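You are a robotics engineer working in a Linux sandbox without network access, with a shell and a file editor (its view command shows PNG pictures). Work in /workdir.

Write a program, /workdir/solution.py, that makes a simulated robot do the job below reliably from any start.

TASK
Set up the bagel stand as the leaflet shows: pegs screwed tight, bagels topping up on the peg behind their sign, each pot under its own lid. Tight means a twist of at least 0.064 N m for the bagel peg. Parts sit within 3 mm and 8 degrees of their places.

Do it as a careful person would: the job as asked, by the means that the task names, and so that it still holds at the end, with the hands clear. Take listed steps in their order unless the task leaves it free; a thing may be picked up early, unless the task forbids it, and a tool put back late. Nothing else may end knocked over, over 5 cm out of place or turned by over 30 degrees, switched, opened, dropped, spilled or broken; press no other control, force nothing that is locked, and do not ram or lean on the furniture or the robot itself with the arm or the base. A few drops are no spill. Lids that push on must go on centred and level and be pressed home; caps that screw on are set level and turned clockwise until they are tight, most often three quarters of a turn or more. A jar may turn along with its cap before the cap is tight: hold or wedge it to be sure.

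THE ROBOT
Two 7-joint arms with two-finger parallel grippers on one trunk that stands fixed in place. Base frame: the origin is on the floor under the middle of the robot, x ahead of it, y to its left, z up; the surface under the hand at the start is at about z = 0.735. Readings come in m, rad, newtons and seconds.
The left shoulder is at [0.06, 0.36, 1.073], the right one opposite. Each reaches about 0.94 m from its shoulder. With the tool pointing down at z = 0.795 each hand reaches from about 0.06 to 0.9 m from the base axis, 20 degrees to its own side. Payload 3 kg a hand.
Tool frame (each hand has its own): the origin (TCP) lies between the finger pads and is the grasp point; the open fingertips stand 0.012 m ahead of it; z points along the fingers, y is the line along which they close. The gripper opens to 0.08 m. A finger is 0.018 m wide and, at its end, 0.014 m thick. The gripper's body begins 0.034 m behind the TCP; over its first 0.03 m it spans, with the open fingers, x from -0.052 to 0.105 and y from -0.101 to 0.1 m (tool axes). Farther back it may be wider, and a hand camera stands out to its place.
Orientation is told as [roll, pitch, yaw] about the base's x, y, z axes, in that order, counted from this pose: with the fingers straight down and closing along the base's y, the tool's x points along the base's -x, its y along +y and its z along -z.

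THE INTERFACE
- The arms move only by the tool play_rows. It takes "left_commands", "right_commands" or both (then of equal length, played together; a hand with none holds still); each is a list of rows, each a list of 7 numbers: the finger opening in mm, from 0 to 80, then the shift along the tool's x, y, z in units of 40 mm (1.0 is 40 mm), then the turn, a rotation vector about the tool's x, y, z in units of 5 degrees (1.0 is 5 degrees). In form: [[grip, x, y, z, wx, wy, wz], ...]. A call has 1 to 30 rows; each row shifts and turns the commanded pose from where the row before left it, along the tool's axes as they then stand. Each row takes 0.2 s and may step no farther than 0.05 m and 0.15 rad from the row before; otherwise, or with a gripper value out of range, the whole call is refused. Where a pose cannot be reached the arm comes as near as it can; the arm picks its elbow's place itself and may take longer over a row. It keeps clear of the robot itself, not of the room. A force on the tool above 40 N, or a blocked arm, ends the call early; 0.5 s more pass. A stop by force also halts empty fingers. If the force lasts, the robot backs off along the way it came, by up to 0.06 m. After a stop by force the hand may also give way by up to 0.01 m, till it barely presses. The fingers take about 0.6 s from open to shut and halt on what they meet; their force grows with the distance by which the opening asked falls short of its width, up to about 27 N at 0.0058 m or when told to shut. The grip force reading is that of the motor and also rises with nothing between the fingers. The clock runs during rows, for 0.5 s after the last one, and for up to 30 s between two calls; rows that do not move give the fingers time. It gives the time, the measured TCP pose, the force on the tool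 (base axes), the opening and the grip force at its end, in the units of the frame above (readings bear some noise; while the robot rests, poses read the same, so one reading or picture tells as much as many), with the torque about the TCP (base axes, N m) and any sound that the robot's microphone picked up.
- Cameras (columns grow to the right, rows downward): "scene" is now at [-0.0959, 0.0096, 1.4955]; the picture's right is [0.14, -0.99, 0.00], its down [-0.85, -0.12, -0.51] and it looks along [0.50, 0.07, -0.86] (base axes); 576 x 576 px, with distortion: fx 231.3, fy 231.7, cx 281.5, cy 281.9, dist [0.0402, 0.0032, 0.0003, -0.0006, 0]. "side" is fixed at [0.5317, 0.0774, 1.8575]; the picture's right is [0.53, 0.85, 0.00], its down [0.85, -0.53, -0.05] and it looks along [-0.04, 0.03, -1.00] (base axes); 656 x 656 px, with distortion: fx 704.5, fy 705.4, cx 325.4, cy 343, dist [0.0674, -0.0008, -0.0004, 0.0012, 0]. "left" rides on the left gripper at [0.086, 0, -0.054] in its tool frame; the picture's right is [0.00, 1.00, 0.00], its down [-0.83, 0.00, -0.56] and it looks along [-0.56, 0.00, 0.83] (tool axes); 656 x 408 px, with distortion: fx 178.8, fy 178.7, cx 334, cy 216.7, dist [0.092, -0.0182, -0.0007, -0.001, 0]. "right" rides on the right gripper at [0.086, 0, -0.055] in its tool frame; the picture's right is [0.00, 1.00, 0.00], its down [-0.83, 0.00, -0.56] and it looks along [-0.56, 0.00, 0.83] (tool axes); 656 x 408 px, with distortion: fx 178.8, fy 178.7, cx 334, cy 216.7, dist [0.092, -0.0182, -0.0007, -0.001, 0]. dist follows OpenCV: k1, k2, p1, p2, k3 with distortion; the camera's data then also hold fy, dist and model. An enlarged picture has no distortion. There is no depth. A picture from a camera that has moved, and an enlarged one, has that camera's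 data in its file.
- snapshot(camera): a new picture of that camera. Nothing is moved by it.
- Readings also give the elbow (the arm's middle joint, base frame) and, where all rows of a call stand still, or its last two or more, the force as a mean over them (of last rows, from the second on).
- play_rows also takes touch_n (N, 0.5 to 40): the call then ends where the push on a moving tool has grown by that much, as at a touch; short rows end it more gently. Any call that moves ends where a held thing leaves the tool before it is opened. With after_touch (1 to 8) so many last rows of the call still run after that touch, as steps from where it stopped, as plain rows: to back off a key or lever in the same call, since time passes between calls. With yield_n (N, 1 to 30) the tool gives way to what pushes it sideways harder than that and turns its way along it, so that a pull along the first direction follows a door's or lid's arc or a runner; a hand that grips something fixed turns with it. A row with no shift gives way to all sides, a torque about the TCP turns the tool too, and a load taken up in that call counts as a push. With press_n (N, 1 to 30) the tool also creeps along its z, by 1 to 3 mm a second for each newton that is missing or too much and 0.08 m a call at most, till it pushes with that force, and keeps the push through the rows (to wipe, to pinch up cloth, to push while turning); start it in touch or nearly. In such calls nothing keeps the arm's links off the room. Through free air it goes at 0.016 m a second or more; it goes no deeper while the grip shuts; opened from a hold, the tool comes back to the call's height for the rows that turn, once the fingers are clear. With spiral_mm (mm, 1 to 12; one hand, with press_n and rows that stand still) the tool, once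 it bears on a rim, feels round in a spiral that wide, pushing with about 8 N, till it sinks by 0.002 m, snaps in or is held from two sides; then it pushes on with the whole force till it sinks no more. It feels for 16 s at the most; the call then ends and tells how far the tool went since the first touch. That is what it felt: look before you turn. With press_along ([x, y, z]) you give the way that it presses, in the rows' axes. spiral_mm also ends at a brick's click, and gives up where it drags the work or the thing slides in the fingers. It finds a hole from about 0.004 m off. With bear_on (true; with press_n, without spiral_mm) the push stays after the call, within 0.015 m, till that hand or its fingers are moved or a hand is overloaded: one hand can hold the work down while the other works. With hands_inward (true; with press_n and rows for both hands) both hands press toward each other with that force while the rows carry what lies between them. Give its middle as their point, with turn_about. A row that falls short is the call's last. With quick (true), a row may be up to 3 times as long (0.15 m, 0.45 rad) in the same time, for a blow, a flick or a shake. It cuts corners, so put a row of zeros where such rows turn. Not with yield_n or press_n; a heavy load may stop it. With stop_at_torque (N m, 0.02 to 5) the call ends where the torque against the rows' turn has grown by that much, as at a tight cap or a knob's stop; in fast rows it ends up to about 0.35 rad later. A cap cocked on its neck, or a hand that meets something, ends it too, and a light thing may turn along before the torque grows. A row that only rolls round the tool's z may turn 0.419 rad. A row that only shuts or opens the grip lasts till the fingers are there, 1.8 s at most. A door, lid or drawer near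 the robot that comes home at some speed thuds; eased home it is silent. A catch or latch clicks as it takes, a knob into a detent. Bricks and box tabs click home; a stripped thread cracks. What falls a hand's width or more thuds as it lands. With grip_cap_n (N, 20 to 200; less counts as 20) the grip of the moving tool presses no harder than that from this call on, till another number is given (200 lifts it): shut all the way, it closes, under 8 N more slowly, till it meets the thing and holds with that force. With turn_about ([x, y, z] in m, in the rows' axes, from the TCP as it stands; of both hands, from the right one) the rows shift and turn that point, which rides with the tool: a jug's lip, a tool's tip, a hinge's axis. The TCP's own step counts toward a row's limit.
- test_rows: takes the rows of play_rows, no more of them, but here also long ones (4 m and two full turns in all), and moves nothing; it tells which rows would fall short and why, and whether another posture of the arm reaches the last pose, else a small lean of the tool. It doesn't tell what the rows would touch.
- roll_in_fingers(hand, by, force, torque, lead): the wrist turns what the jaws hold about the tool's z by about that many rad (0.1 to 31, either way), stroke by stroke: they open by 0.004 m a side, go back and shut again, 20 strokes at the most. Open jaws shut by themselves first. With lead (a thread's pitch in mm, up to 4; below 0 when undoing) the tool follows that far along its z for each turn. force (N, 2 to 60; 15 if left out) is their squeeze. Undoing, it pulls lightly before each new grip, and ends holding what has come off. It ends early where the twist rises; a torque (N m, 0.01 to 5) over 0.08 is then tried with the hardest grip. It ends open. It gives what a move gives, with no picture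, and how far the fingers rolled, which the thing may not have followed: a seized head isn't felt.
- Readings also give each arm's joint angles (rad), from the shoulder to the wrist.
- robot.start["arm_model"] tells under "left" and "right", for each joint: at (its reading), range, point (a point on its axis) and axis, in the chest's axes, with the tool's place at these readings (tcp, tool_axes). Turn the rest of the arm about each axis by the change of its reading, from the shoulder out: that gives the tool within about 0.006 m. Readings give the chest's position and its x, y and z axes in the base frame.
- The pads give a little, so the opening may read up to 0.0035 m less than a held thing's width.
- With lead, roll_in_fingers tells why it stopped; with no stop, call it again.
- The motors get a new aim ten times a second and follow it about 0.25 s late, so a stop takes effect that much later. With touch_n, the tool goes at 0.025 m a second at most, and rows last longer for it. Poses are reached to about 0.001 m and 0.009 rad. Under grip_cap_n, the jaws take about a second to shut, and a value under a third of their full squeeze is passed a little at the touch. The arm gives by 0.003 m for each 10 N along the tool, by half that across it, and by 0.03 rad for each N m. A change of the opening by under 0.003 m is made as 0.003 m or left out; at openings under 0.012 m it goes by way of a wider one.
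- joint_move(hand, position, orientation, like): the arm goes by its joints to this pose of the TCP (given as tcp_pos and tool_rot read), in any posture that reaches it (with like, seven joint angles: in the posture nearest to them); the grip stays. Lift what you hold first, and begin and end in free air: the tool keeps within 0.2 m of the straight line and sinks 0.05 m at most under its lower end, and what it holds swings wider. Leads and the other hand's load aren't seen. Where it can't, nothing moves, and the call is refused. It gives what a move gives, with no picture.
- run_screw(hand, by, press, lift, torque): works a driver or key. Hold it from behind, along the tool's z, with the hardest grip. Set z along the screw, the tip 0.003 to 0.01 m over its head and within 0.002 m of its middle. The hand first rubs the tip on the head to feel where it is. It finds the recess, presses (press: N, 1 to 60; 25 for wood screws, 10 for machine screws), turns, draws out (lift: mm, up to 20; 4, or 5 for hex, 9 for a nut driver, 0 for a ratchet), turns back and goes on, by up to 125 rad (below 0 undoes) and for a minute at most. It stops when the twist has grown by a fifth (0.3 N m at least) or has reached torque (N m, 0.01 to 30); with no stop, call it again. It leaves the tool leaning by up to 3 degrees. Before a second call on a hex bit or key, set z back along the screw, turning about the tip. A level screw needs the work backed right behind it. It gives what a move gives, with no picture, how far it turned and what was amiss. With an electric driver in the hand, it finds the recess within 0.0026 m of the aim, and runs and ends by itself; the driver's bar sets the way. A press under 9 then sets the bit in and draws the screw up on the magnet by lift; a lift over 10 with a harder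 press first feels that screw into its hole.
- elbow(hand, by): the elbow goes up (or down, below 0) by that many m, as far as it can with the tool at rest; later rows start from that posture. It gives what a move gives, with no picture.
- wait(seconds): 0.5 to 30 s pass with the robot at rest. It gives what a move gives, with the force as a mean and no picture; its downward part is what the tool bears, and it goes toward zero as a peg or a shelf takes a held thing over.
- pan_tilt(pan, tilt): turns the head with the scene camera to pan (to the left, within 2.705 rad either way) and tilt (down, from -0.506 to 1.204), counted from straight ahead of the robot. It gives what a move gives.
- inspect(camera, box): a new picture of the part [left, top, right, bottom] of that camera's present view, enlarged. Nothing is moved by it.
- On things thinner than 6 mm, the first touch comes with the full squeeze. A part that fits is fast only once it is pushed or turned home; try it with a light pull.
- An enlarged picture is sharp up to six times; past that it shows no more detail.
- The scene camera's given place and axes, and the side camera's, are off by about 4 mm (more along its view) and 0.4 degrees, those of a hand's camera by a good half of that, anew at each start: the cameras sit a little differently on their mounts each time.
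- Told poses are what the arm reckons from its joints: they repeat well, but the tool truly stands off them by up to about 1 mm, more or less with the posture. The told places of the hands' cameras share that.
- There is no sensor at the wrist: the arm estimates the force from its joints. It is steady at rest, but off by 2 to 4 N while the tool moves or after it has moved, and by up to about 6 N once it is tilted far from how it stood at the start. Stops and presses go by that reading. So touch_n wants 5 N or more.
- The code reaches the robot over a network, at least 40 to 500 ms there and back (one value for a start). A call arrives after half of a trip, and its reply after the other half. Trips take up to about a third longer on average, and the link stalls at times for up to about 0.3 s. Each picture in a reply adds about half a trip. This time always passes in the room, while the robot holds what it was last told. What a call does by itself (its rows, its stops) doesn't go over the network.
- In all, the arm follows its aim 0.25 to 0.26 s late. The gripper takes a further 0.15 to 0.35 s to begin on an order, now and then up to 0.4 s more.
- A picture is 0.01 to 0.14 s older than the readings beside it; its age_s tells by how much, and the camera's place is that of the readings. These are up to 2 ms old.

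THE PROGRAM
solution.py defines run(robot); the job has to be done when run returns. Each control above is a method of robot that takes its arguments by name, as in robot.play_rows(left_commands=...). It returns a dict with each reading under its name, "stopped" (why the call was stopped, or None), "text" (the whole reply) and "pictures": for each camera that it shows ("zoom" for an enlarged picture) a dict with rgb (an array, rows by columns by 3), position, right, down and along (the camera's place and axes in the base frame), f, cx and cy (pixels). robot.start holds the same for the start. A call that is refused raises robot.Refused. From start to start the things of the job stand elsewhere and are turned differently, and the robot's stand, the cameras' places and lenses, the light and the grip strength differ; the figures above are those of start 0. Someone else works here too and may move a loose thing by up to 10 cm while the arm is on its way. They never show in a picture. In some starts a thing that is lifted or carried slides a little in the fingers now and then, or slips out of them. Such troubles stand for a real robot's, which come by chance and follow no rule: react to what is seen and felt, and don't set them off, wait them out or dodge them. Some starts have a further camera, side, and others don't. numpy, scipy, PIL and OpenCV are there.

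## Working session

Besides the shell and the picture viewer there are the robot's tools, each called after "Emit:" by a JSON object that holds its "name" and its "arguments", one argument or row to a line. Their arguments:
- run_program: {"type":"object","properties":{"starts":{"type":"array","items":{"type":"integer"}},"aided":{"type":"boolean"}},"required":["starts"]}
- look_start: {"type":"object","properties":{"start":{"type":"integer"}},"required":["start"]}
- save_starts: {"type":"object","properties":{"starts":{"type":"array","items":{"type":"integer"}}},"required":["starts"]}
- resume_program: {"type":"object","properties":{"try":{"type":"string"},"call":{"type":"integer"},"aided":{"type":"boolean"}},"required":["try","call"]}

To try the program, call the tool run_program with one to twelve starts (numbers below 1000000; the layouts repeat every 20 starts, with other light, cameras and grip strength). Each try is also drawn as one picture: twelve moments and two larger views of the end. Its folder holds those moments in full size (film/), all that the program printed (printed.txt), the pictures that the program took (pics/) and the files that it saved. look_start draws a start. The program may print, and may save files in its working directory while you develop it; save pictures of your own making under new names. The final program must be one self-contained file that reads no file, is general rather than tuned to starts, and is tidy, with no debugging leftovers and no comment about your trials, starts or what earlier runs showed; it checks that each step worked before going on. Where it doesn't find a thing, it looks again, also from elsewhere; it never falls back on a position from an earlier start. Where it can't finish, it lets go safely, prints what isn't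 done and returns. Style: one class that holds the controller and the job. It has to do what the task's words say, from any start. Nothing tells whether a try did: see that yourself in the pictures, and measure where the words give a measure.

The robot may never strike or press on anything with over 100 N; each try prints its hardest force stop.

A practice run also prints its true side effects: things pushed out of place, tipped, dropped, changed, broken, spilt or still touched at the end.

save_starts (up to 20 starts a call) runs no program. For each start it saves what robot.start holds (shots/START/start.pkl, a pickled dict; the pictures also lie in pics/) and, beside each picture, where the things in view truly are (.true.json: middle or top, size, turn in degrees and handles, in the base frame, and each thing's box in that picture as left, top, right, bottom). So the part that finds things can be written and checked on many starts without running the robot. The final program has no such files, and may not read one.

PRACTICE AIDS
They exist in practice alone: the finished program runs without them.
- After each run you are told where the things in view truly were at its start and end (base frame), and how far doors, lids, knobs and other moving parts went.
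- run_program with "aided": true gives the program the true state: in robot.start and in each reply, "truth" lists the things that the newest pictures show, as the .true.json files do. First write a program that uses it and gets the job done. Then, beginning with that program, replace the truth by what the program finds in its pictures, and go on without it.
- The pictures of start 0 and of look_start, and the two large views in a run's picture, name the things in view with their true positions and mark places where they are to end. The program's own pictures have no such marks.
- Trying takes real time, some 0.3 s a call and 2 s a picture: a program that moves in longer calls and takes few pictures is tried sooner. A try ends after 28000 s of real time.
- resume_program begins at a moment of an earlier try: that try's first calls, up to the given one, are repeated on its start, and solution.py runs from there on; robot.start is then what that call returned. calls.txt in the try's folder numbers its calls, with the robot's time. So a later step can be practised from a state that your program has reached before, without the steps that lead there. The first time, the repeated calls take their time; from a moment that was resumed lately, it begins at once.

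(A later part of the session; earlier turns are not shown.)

View /workdir/v/a.png

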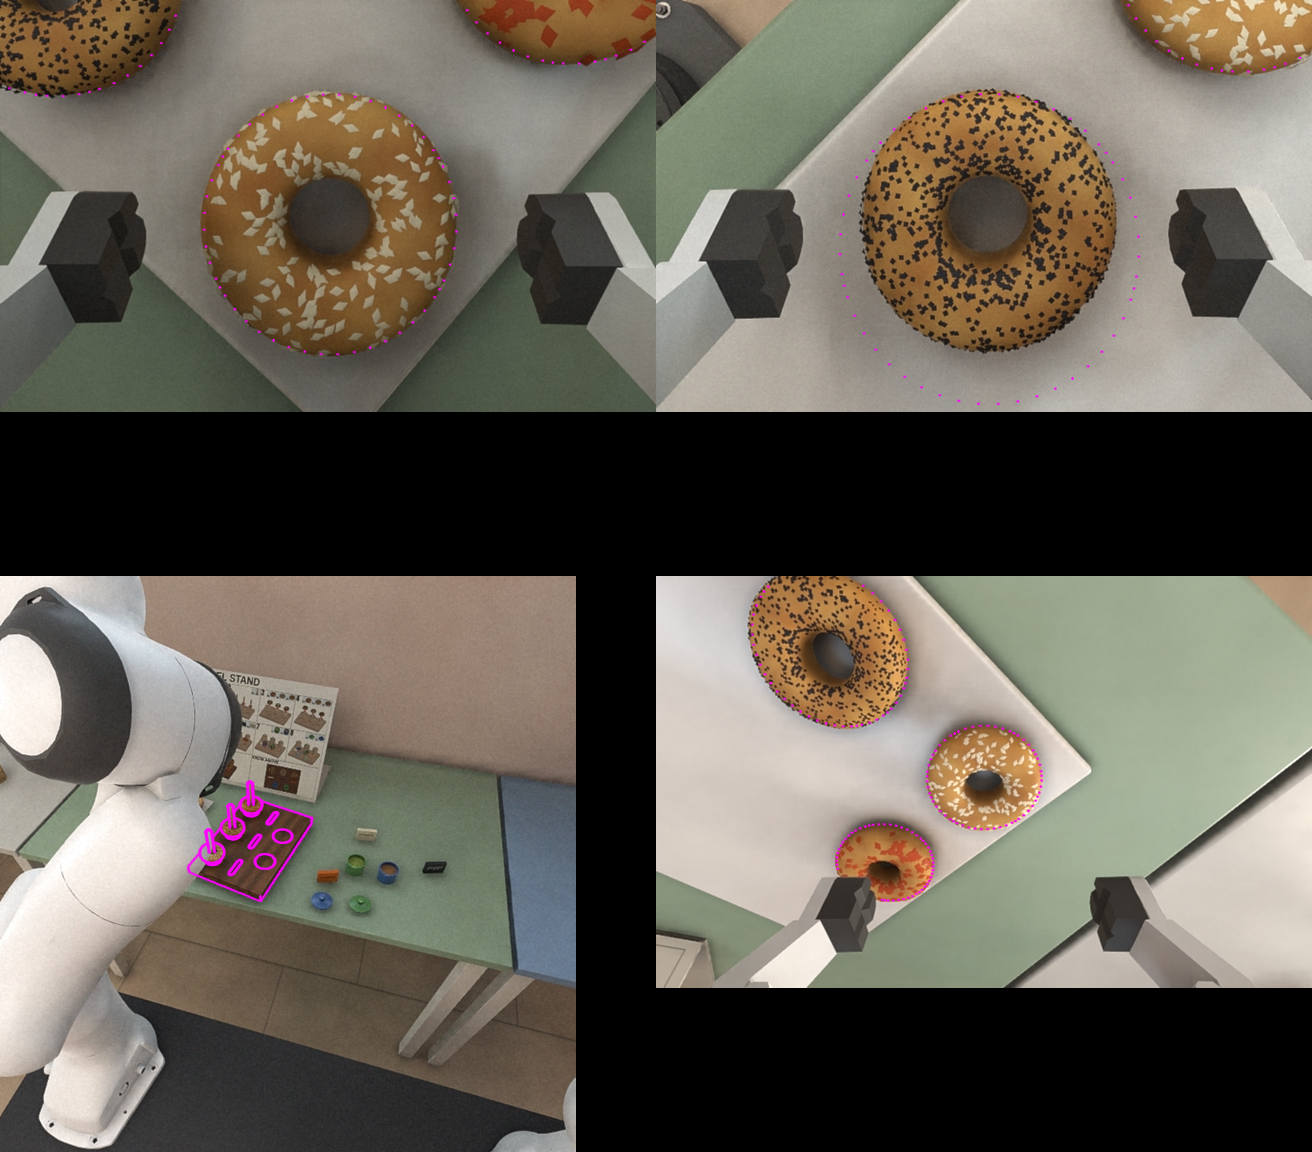

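```bash
cd /workdir && python - <<'E'
import cv2,numpy as np
a=[cv2.imread('runs/023_start123/film/'+f) for f in ('09_575s.png','10_674s.png')]
print(a[0].shape)
cv2.imwrite('v/a.png',cv2.resize(np.hstack(a),None,fx=1400/(2*a[0].shape[1]),fy=1400/(2*a[0].shape[1])))
E
grep -h BEYOND runs/023_start*/log.txt | sed 's/.*(row [0-9]*: //' | cut -c1-24 | sort | uniq -c; ls runs/023_start123 | grep -v state_
```

```text
(400, 640, 3)
     33 joint 1 at its end (1 is
      3 joint 1, 2 at its end (1
      1 joint 1, 7 at its end (1
      1 joint 2, 7 at its end (1
      2 joint 6 at its end (1 is
     19 the arm is stretched; sh
calls.txt
film
film.png
log.txt
looks.pkl
pics
printed.txt
solution.py
```

View /workdir/v/a.png

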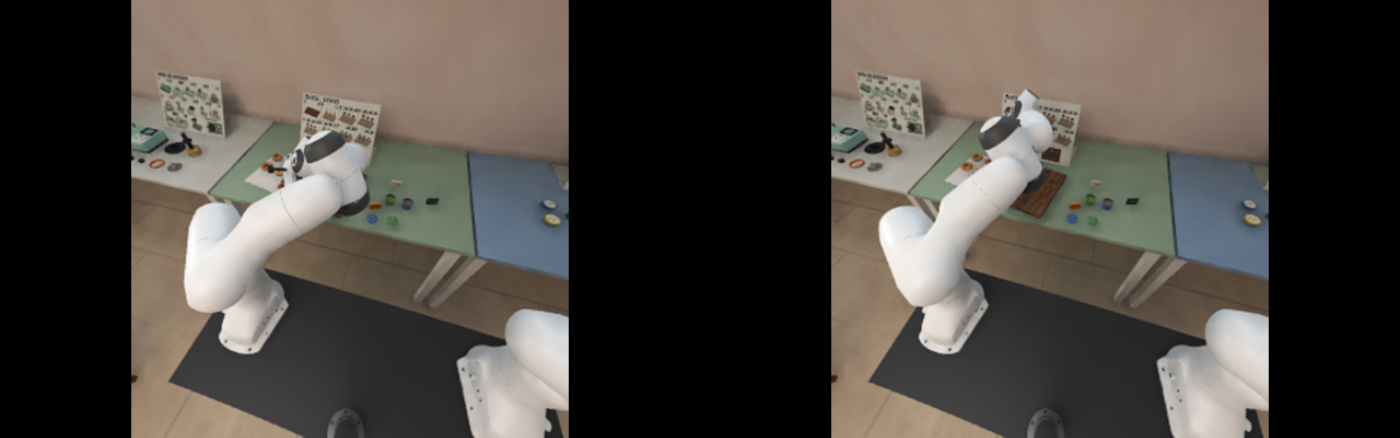

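```bash
cd /workdir && ls && wc -l dev/*.py && cat b.sh && cat dev/arm.py
```

```text
b.sh
dev
mont.py
pics
runs
shots
solution.py
start0
v
    68 dev/arm.py
    59 dev/base0.py
    50 dev/dbg.py
    15 dev/e1.py
    23 dev/fake.py
   138 dev/find.py
   144 dev/geo.py
   788 dev/job.py
   585 dev/job_v1.py
   721 dev/job_v2.py
   775 dev/job_v3.py
    12 dev/leaf.py
    12 dev/s1.py
    15 dev/s2.py
    42 dev/stats.py
    59 dev/t.py
     9 dev/t1.py
    23 dev/t10.py
    25 dev/t11.py
    13 dev/t12.py
     8 dev/t13.py
    20 dev/t14.py
    22 dev/t15.py
     8 dev/t16.py
    14 dev/t17.py
     6 dev/t18.py
    29 dev/t19.py
     6 dev/t2.py
    17 dev/t20.py
     7 dev/t3.py
    14 dev/t4.py
    24 dev/t5.py
    13 dev/t6.py
    12 dev/t7.py
    16 dev/t8.py
    14 dev/t9.py
    31 dev/u.py
   188 dev/vis.py
    11 dev/x1.py
    13 dev/x2.py
    23 dev/x3.py
    25 dev/x4.py
    12 dev/x5.py
    30 dev/x6.py
    24 dev/x7.py
    27 dev/x8.py
     9 dev/x9.py
     7 dev/xa.py
  4206 total
#!/bin/bash
# b.sh extra...  -> solution.py
cd /workdir; cat dev/geo.py dev/vis.py dev/find.py dev/arm.py dev/job.py "$@" > solution.py; python -c "import ast;ast.parse(open('/workdir/solution.py').read())"


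# ---------------------------------------------------------------- the arms

SIDES = {"left": 1, "right": -1}
SHOULDERS = {hand: np.array([0.06, 0.36 * side, 1.073]) for hand, side in SIDES.items()}
REST = {"left": tool_pose([0.3, 0.68, 1.15], 0), "right": tool_pose([0.3, -0.58, 1.15], 0)}


def wrist_of(hand, tool):
    """The wrist joint's middle, from the shoulder."""
    axis = tool[:3, 2]
    flange = tool[:3, 3] - 0.207 * axis - SHOULDERS[hand]
    return flange - 0.088 * unit(flange - (flange @ axis) * axis)


def bearing(offset):
    return np.arctan2(offset[1], offset[0])


def twist_of(hand, tool):
    """How far the hand is turned from the middle of its last joint's range."""
    return wrap(yaw_of(tool) - bearing(wrist_of(hand, tool)) + SIDES[hand] * 45 * DEG)


def in_reach(hand, tool):
    wrist = wrist_of(hand, tool)
    return length(wrist[:2]) > 0.19 and length(wrist) < 0.703 and abs(twist_of(hand, tool)) < 152 * DEG


def swing(hand, start, goal):
    """Poses from start to goal, a row apart, that go round the shoulder and keep the wrist in its range."""
    ends = [pose[:3, 3] - SHOULDERS[hand] for pose in (start, goal)]
    polar = np.array([(length(end[:2]), bearing(end), end[2]) for end in ends])
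    turn = np.diff([twist_of(hand, pose) + bearing(wrist_of(hand, pose)) for pose in (start, goal)])[0]
    rest = spin_of(start[:3, :3].T @ spin(-turn * UP) @ goal[:3, :3])
    way = length((polar[1] - polar[0]) * [1, polar[:, 0].max(), 1])
    shares = np.linspace(0, 1, int(max(way / 0.04, np.hypot(turn, length(rest)) / 0.13)) + 2)
    return [frame(spin(share * turn * UP) @ start[:3, :3] @ spin(share * rest),
                  SHOULDERS[hand] + [radius * np.cos(angle), radius * np.sin(angle), height])
            for share, (radius, angle, height) in zip(shares, polar[0] + shares[:, None] * (polar[1] - polar[0]))]


def make_rows(start, poses, opening, pace=0.048, turn_pace=0.145):
    rows = []
    for goal in poses:
        turn, way = spin_of(start[:3, :3].T @ goal[:3, :3]), goal[:3, 3] - start[:3, 3]
        count = int(max(length(way) / pace, length(turn) / turn_pace)) + 1
        for index in range(count):
            shift = way @ start[:3, :3] @ spin(turn * index / count) / count
            rows.append(np.r_[opening / MM, shift / 0.04, turn / count / (5 * DEG)].tolist())
        start = goal
    return rows


def clearance(hand, tool, pieces, points, floor):
    """The least distance, up to 30 mm, of the hand and its wrist from these points and from the floor."""
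    local = apply(inverse(tool), points)
    close = local[(np.abs(local[:, :2] - [0.025, 0]) < [0.115, 0.135]).all(1) & (local[:, 2] < 0.13)]
    body = apply(tool, np.vstack([piece.corners for piece in pieces[6:11]]))
    return min(distance_to_pieces(pieces, close).min(initial=0.03), body[:, 2].min() - floor,
               length(points - SHOULDERS[hand] - wrist_of(hand, tool)).min(initial=1) - 0.075)


def in_sight(eye, target, points):
    """Whether the line of sight passes all these points with room to spare."""
    along = np.clip((points - eye) @ (target - eye) / length(target - eye) ** 2, 0, 0.8)
    return length(points - eye - along[:, None] * (target - eye)).min(initial=1) > 12 * MM
```

```bash
cd /workdir && sed -n 1,420p dev/job.py
```

```text
# ---------------------------------------------------------------- the job

FLAVOURS = ("sesame", "poppy", "onion")
POT_COLOURS = ("blue", "green")
SLOT_DEPTH, WELL_DEPTH = 7, 7

# The ways to hold each kind of thing: the hand's turn against it (degrees), its width there and the
# height of the fingertips over its foot (mm).
GRIPS = {"peg": [(0, 13, 69)], "bagel": [(0, 60, 1)], "sign": [(90, 50, 20), (90, 50, 25), (0, 10, 20)],
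         "pot": [(0, 48, 17)], "lid": [(0, 15, 13)]}
TILTS = (0, -12, 12, -22, 22, -32, 32, 38, 44, -42)
PAST_PEG = (38, 44)  # with these tilts the hand's body goes down beside a peg
SLACK = {"peg": 7, "bagel": 6, "sign": 1.5, "pot": 3, "lid": 5}  # mm short of home at which a thing is in
SURE = {"peg": 0.6, "bagel": 0.3, "sign": 0.78, "pot": 0.62, "lid": 0.62}  # share of edges that shows it in place
GRIP_CAP = 32  # N; the pads then slip on a peg's shaft before its thread can strip
PEG_TORQUE = 0.1
ROOMY = 12 * MM
SIGN_SHADE = 0.4 * MM  # a slot lies this much farther from the hand's camera than its shaded rim shows
FEELS = np.array([(0, 0, 0), (0, 0, 0), (0, -1, 0), (0, 1, 0), (1, 0, 0), (-1, 0, 0), (0, -2, 0), (0, 2, 0)]) * 0.9 * MM


def new_thing(kind, colour, pose=None):
    return Record(kind=kind, shape=SHAPES[kind], colour=colour, pose=pose, flavour=None, rough=True, placed=False)


def middle_of(thing):
    return apply(thing.pose, thing.shape.height / 2 * UP)


def top_of(thing):
    return apply(thing.pose, thing.shape.hull)[:, 2].max()


def is_close(pose, other, shift, turn):
    return length(pose[:3, 3] - other[:3, 3]) < shift and length(spin_of(pose[:3, :3].T @ other[:3, :3])) < turn


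def table_grid(xs, ys):
    return np.dstack(np.meshgrid(xs, ys, TABLE)).reshape(-1, 3)


def resting_turns(kind):
    if kind == "leaflet":
        return [spin(yaw * DEG * UP) @ spin([58.5 * DEG, 0, 0]) for yaw in range(-130, -49, 8)]
    span = {"board": 180, "sign": 180, "tray": 90}.get(kind, 1)
    return [spin(yaw * DEG * UP) for yaw in range(0, span, 15)]


def grasps_of(kind, tilt):
    """The tool's poses in a thing's own frame, with the thing's width between the fingers."""
    rise, back = 9 * np.cos(tilt) + 7 * abs(np.sin(tilt)), frame(origin=-3 * MM * UP)
    return [(tool_pose((tips + rise) * MM * UP, turn * DEG, tilt) @ back, width * MM) for turn, width, tips in GRIPS[kind]]


class BagelStand:
    """The controller of both arms and the cameras, and the job that they do."""

    def __init__(self, robot):
        self.robot, self.state = robot, robot.start
        self.opening = {hand: 80 * MM for hand in SIDES}
        self.cameras = {}
        for name in ("scene", *SIDES):
            picture = robot.start["pictures"][name]
            mount = inverse(self.tool(name)) @ self.camera_pose(picture)
            self.cameras[name] = Record(lens=picture, told=mount, mount=mount, table=None)
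        self.leaflet, self.board, self.tray = self.fixtures = [new_thing(kind, kind) for kind in FIXTURES]
        self.parts = ([new_thing("bagel", "dough") for _ in range(9)]
                      + [new_thing(kind, colour) for kind in ("pot", "lid") for colour in POT_COLOURS]
                      + [new_thing("peg", "beech") for _ in range(3)]
                      + [new_thing("sign", flavour) for flavour in FLAVOURS])
        self.table = self.outline = self.load = self.busy_hand = None
        self.bare = table_grid(np.linspace(0.45, 0.9, 25), np.linspace(-0.4, 0.8, 50))
        self.beyond_reach, self.surveyed = [], False
        self.steps = self.make_steps()
        self.troubles = (RuntimeError, robot.Refused)

    # ------------------------------------------------------------ moving

    def note(self, *words):
        pass

    def report(self, text):
        print(text)

    def call(self, control, **arguments):
        reply = getattr(self.robot, control)(**arguments)
        if "left_tcp_pos" in reply:
            self.state = reply
            if self.load:
                self.load.thing.pose = self.tool(self.load.hand) @ inverse(self.load.grasp)
        return reply

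    def tool(self, hand):
        if hand not in SIDES:
            return np.eye(4)
        return frame(Rotation.from_euler("xyz", self.state[hand + "_tool_rot"]).as_matrix() @ DOWN,
                     self.state[hand + "_tcp_pos"])

    def move(self, hand, poses, pace=0.048, **options):
        """Takes the hand through the poses; returns why it was stopped, if it was."""
        if self.load and self.load.hand == hand:
            pace = min(pace, 0.032)
        alarms = 0
        while poses:
            rows, stopped = make_rows(self.tool(hand), poses[:24], self.opening[hand], pace), None
            while rows and not stopped:
                stopped = self.call("play_rows", **{hand + "_commands": rows[:30]}, **options)["stopped"]
                rows = rows[30:]
            if not stopped:
                poses = poses[24:]
            elif "left the tool" in stopped and self.load and alarms < 4 and self.is_holding():
                alarms += 1
                poses = poses[np.argmin([length(pose[:3, 3] - self.tool(hand)[:3, 3]) for pose in poses]):]
            else:
                return stopped
        return None

    def move_freely(self, hand, poses):
        stopped = self.move(hand, poses)
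        if stopped:
            raise RuntimeError(f"the {hand} hand was stopped: {stopped}")
        if length(self.tool(hand)[:3, 3] - poses[-1][:3, 3]) > 10 * MM:
            self.beyond_reach.append((hand, poses[-1]))
            raise RuntimeError(f"the {hand} hand fell short")

    def settle(self, hand, pose):
        for _ in range(3):
            self.move_freely(hand, [pose])
            if length(self.tool(hand)[:2, 3] - pose[:2, 3]) < 0.45 * MM:
                return

    def set_fingers(self, hand, opening):
        self.opening[hand] = min(opening, 80 * MM)
        self.call("play_rows", **{hand + "_commands": [[self.opening[hand] / MM, 0, 0, 0, 0, 0, 0]]}, grip_cap_n=GRIP_CAP)

    def travel(self, hand, goal):
        """Takes the hand and its load to the goal, no higher than it takes to pass well over everything."""
        pieces, points = hand_pieces(self.opening[hand]), self.obstacles()
        if self.load and self.load.hand == hand:
            hull = self.load.thing.shape.hull
            box = np.array(np.meshgrid(*zip(hull.min(0), hull.max(0)))).reshape(3, -1).T
            pieces.append(convex(apply(inverse(self.load.grasp), box)))
        path = swing(hand, self.tool(hand), goal)
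        ends = [clearance(hand, pose, pieces, points, TABLE) for pose in (path[0], goal)]
        margins = np.full(len(path), 20 * MM)
        for index, pose in enumerate(path):
            for end, gap in zip((path[0], goal), ends):
                margins[index] = min(margins[index], gap - MM + length(pose[:3, 3] - end[:3, 3]) / 5)
        heights = []
        for pose, margin in zip(path, margins):
            while pose[2, 3] < 1.1 and clearance(hand, pose, pieces, points, TABLE) < margin:
                pose = shifted(pose, 10 * MM * UP)
            heights.append(pose[2, 3])
        needed = np.pad(np.where(heights > np.array([pose[2, 3] for pose in path]), heights, 0), 1)
        heights = np.max([heights, needed[:-2], needed[2:]], axis=0)
        heights = np.minimum(np.maximum.accumulate(heights), np.maximum.accumulate(heights[::-1])[::-1])
        raised = [shifted(pose, (height - pose[2, 3]) * UP) for pose, height in zip(path, heights)]
        self.move_freely(hand, [pose for pose in raised[:1] if pose[2, 3] > path[0][2, 3]] + raised[1:]
                         + [goal] * int(raised[-1][2, 3] > goal[2, 3] + MM))

    def rest(self, hand):
        if length(self.tool(hand)[:3, 3] - REST[hand][:3, 3]) > 0.02:
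            self.travel(hand, REST[hand])

    def make_way_for(self, hand):
        self.busy_hand = hand
        self.rest("left" if hand == "right" else "right")

    def reaches(self, hand, tool):
        """Asks the arm itself whether it can get to this pose."""
        path = swing(hand, self.tool(hand), shifted(tool, 0.08 * UP))
        rows = make_rows(self.tool(hand), path[1::3] + [path[-1], tool], self.opening[hand], 1.0, 1.0)
        text = self.call("test_rows", **{hand + "_commands": rows})["text"]
        if "every row is in reach" in text:
            return True
        self.note("BEYOND", hand, tool[:3, 3], text[:150])
        self.beyond_reach.append((hand, tool))
        return False

    # ------------------------------------------------------------ seeing

    @staticmethod
    def camera_pose(picture):
        axes = np.array([picture["right"], picture["down"], picture["along"]]).T
        return frame(Rotation.from_matrix(axes).as_matrix(), picture["position"])

    def look(self, name, point, radius):
        """An enlarged picture of what lies within the radius of a point."""
        camera = self.cameras[name]
        size = np.array(camera.lens["rgb"].shape[1::-1])
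        local = apply(inverse(self.tool(name) @ camera.mount), point)
        half = np.clip(camera.lens["f"] * radius / length(local) / size[0], 1 / 12, 1 / 2) * size
        middle = camera.lens["f"] * local[:2] / max(local[2], 0.01) + [camera.lens["cx"], camera.lens["cy"]]
        middle = np.clip(middle, half, size - half)
        picture = self.call("inspect", camera=name,
                            box=np.r_[middle - half, middle + half].astype(int).tolist())["pictures"]["zoom"]
        tool = self.camera_pose(picture) @ inverse(camera.told)
        view = Record(image=np.log(cv2.GaussianBlur(picture["rgb"].astype(np.float32), (0, 0), 0.8) + 12),
                      pose=tool @ camera.mount, tool=tool, focal=picture["f"],
                      centre=np.array([picture["cx"], picture["cy"]]), maps={}, table=self.outline,
                      fingers=hand_pieces(self.state[name + "_gripper_width"])[:7] if name in SIDES else [])
        if camera.table is None:
            self.learn_table_tone(name, [view])
        view.tones = tones(view.image) - camera.table
        return view

    def learn_table_tone(self, name, views):
        self.cameras[name].table = commonest_tone(views, self.bare)
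        for view in views:
            view.tones = tones(view.image) - self.cameras[name].table

    def things(self, *but):
        return [thing for thing in self.fixtures + self.parts
                if thing.pose is not None and not any(thing is other for other in but)]

    def around(self, thing):
        return [other for other in self.things(thing, self.tray)
                if other.kind in FIXTURES or length(middle_of(other) - middle_of(thing)) < 0.25]

    def support(self, points):
        """The height of the table, the tray or the board under these points."""
        heights = np.full(points.shape[:-1], TABLE)
        for base in (self.tray, self.board):
            if base.pose is not None:
                over = (np.abs(apply(inverse(base.pose), points)) < base.shape.hull.max(0))[..., :2].all(-1)
                heights[over] = TABLE + base.shape.height
        return heights

    def spots(self, step, centre=None, radius=None):
        """A grid of points on the table: all over it, or round a centre."""
        low, high = (self.table.corners.min(0), self.table.corners.max(0)) if centre is None else (
            centre - radius, centre + radius)
        grid = table_grid(np.arange(low[0], high[0], step), np.arange(low[1], high[1], step))
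        return grid[distance_to_pieces([self.table], grid) < 0]

    def locate(self, views, thing, radius=None):
        """Finds a thing by its colour and edges: within the radius of where it was, or anywhere on the table."""
        step = 20 * MM if thing.kind in FIXTURES else 6 * MM
        spots = self.spots(step) if radius is None else self.spots(step, middle_of(thing), radius)
        if thing.kind not in FIXTURES:
            spots[:, 2] = self.support(spots)
        found = []
        for view in views:
            seen = spots[in_picture(view, project(view, spots))]
            if len(seen):
                evidence = evidence_for(view, thing, self.things(thing))
                found.append((view, *best_match(view, thing, evidence, resting_turns(thing.kind), seen, step)))
        view, pose, match = max(found, key=lambda entry: entry[2], default=(None, None, 0))
        if match < 0.1:
            return False
        trials = []
        for turn in (0, np.pi) if thing.kind == "board" else (0,):
            trial = new_thing(thing.kind, thing.colour, pose @ upright((0, 0, 0), turn))
            others = [other for other in self.around(trial) if other is not thing]
            share = fit_edges([view], trial, others, [step, step, 0.3 * MM], [0, 0, 5 * DEG], step)
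            trials.append((share, trial.pose))
        share, pose = max(trials, key=lambda entry: entry[0])
        self.note("locate", thing.kind, thing.colour, float(match), float(share), pose[:3, 3])
        if share < (0.8 if match < (0.2 if thing.kind in FIXTURES else 0.3) else 0.45 if match < 0.6 else 0.25):
            return False
        thing.pose, thing.rough = pose, not view.fingers
        return True

    def find_table(self, view):
        """Notes the table's outline and where it is bare."""
        green = cv2.morphologyEx((likeness(view, "table") > 0.5).astype(np.uint8), cv2.MORPH_OPEN, np.ones((3, 3)))
        outlines = cv2.findContours(green, cv2.RETR_EXTERNAL, cv2.CHAIN_APPROX_SIMPLE)[0]
        if green.mean() < 0.01:
            raise RuntimeError("the table is not to be seen")
        corners = cv2.approxPolyDP(cv2.convexHull(max(outlines, key=cv2.contourArea)), 2, True)[:, 0].astype(float)
        self.outline = view.table = on_level(view, corners, TABLE)
        self.table = convex(np.vstack([self.outline - UP, self.outline + UP]))
        spots = self.spots(15 * MM)
        self.bare = spots[sample(cv2.erode(green, np.ones((7, 7))), project(view, spots)[None])[0] > 0]

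    def survey(self):
        """Finds the table and all that is on it with the head's camera, then the board with the hands' cameras."""
        self.surveyed = False
        for hand in SIDES:
            self.move(hand, [shifted(self.tool(hand), (REST[hand][2, 3] - self.tool(hand)[2, 3]) * UP)])
            self.rest(hand)
        wide = self.look("scene", np.array([0.6, 0.17, TABLE]), 0.75)
        self.find_table(wide)
        for thing in self.fixtures + self.loose():
            thing.pose = None
        for fixture in self.fixtures:
            self.locate([wide], fixture)
        if any(fixture.pose is None for fixture in self.fixtures):
            self.search(lambda: all(fixture.pose is not None for fixture in self.fixtures), 0.32)
            for hand in SIDES:
                self.rest(hand)
        self.move_board(self.board.pose)
        views = [self.look("scene", np.array([0.58, y, TABLE]), 0.38) for y in (-0.13, 0.2, 0.52)]
        for part in self.loose():
            if part.pose is None:
                self.locate(views, part)
        for view in views:
            self.read_toppings(view)
        for hand in SIDES:
            self.calibrate(hand)
        self.surveyed = True

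    def search(self, found, height):
        """Looks all over the table with the hands' cameras till something is found."""
        points = self.spots(0.2)
        if self.tray.pose is not None:
            points = np.vstack([middle_of(self.tray), points])
        for point in points:
            hand = "left" if point[1] > 0.1 else "right"
            self.make_way_for(hand)
            view = self.look_from(hand, point, height, SIDES[hand] * 45 * DEG, 1.3 * height)
            self.refresh(view)
            self.read_toppings(view)
            if found():
                return
        raise RuntimeError("it is nowhere to be seen")

    def look_from(self, hand, point, height, twist, radius):
        """Takes the hand to a free pose above a point, with the wrist turned so, and looks at the point."""
        inward = unit((SHOULDERS[hand] - point) * [1, 1, 0])
        yaw = bearing(-inward) + twist - SIDES[hand] * 45 * DEG
        ahead = 0.675 * (height + 0.054) - 0.086
        tool = tool_pose(point + height * UP - ahead * np.array([np.cos(yaw), np.sin(yaw), 0]), yaw)
        pieces, points = hand_pieces(80 * MM), self.obstacles()
        for _ in range(25):
            if in_reach(hand, tool) and clearance(hand, tool, pieces, points, TABLE) > 25 * MM:
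                break
            tool = shifted(tool, 0.02 * inward * np.sign(length(wrist_of(hand, tool)) - 0.3))
        self.succeeds("looking", self.travel, hand, tool)
        return self.look(hand, point, radius)

    def calibrate(self, hand):
        """Looks at the board from three sides, which tells its pose and how the camera sits on the hand."""
        self.make_way_for(hand)
        views = [self.look_from(hand, middle_of(self.board), height, SIDES[hand] * turn * DEG, 0.26)
                 for turn, height in ((45, 0.17), (-10, 0.13), (100, 0.13))]
        self.learn_table_tone(hand, views)
        fit_edges(views, self.board, self.around(self.board), [15 * MM, 15 * MM, 0], [0, 0, 2 * DEG], 18 * MM)
        for reach in (8 * MM, 2 * MM):
            share = fit_edges(views, self.board, self.around(self.board), [8 * MM, 8 * MM, 0.3 * MM],
                              [0, 0, 2 * DEG], reach, mount=[3 * MM] * 3 + [0.4 * DEG, 0.4 * DEG, 0])
        self.note("calibrated", hand, float(share))
        if share < 0.55:
            raise RuntimeError("the board is not as it seemed")
        self.cameras[hand].mount = inverse(views[0].tool) @ views[0].pose
        self.move_board(self.board.pose)

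    def loose(self):
        return [part for part in self.parts if not part.placed and not (self.load and self.load.thing is part)]

    def refresh(self, view):
        """Brings the loose things in a hand's picture up to date."""
        strayed = [fixture for fixture in self.fixtures if fixture.pose is None]
        for thing in self.loose():
            if thing.pose is None:
                strayed.append(thing)
                continue
            match, sight = match_of(view, thing, self.things(thing))
            if sight > 0.6 and (thing.rough or match < 0.5) and not self.locate([view], thing, 0.02):
                strayed.append(thing)
        for thing in strayed:
            self.locate([view], thing, None if thing.pose is None else 0.13)

    def read_toppings(self, view):
        for bagel in self.loose():
            if bagel.kind == "bagel" and bagel.pose is not None:
                bagel.flavour = topping_of(view, bagel, self.around(bagel)) or bagel.flavour

    def move_board(self, pose):
        """Notes a new pose of the board; what is set up on it goes along."""
        self.board.pose = upright(np.r_[pose[:2, 3], TABLE], yaw_of(pose))
        for step in self.steps:
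            if step.thing:
                step.thing.pose = self.board.pose @ step.place

    def measure_board(self, view, near):
        """The board's pose as this picture shows it round a point."""
        trial = new_thing("board", "board", self.board.pose)
        share = fit_edges([view], trial, self.around(self.board), [2 * MM, 2 * MM, 0.7 * MM],
                          [0.1 * DEG, 0.1 * DEG, 0.6 * DEG], 3 * MM, near)
        self.note("board", float(share), (trial.pose[:3, 3] - self.board.pose[:3, 3]) / MM, (yaw_of(trial.pose) - yaw_of(self.board.pose)) / DEG)
        if share < 0.55:
            self.surveyed = False
            raise RuntimeError("the board is not where it was")
        self.move_board(trial.pose)
        return trial.pose

    def measure_load(self, view):
        """Finds how the held thing sits in the fingers, where it may have slid or swung; False if that fails."""
        load, thing, others = self.load, self.load.thing, self.around(self.load.thing)
        if len(visible_edges(view, thing, others)[0]) < 0.75 * len(visible_edges(view, thing, [])[0]):
            self.note("load hidden")
            return True
        starts = [view.tool @ inverse(load.grasp)]
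        evidence, best = evidence_for(view, thing, self.things(thing)), 0
        soft = thing.kind == "bagel"
        for pitch in [0] if soft else np.arange(-40, 41, 5) * DEG:
            pose = view.tool @ frame(spin([0, pitch, 0])) @ inverse(load.grasp)
            slides = np.array([(x, 0, z) for x in range(-12, 13, 3) for z in range(-9, 25, 3)]) * MM
            origins = pose[:3, 3] + slides @ view.tool[:3, :3].T * [1, 1, not soft]
            totals = agreement(view, thing.shape, evidence, pose[:3, :3], origins)[0]
            if totals.max() > best:
                best, starts[1:] = totals.max(), [frame(pose[:3, :3], origins[totals.argmax()])]
        trials = []
        for start, doubt in zip(starts, (0.4 * MM, 2 * MM)):
            thing.pose = start
            for reach in (5 * MM, 2 * MM):
                share = fit_edges([view], thing, others, [doubt, doubt, 0.2 * MM if soft else 2 * MM],
                                  [0 if soft else 2 * DEG] * 3, reach, pivot=view.tool[:3, 3])
            trials.append((share - 0.1 * len(trials), thing.pose))
        share, pose = max(trials, key=lambda trial: trial[0])
        thing.pose = pose
        self.note("load", *[float(t[0]) for t in trials], float(match_of(view, thing, self.things(thing))[0]), (inverse(view.tool) @ pose @ load.taken)[:3, 3] / MM, spin_of((inverse(view.tool) @ pose @ load.taken)[:3, :3]) / DEG)
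        if share > 0.45:
            load.grasp = inverse(pose) @ view.tool
        thing.pose = view.tool @ inverse(load.grasp)
        return share > 0.45 or soft
```

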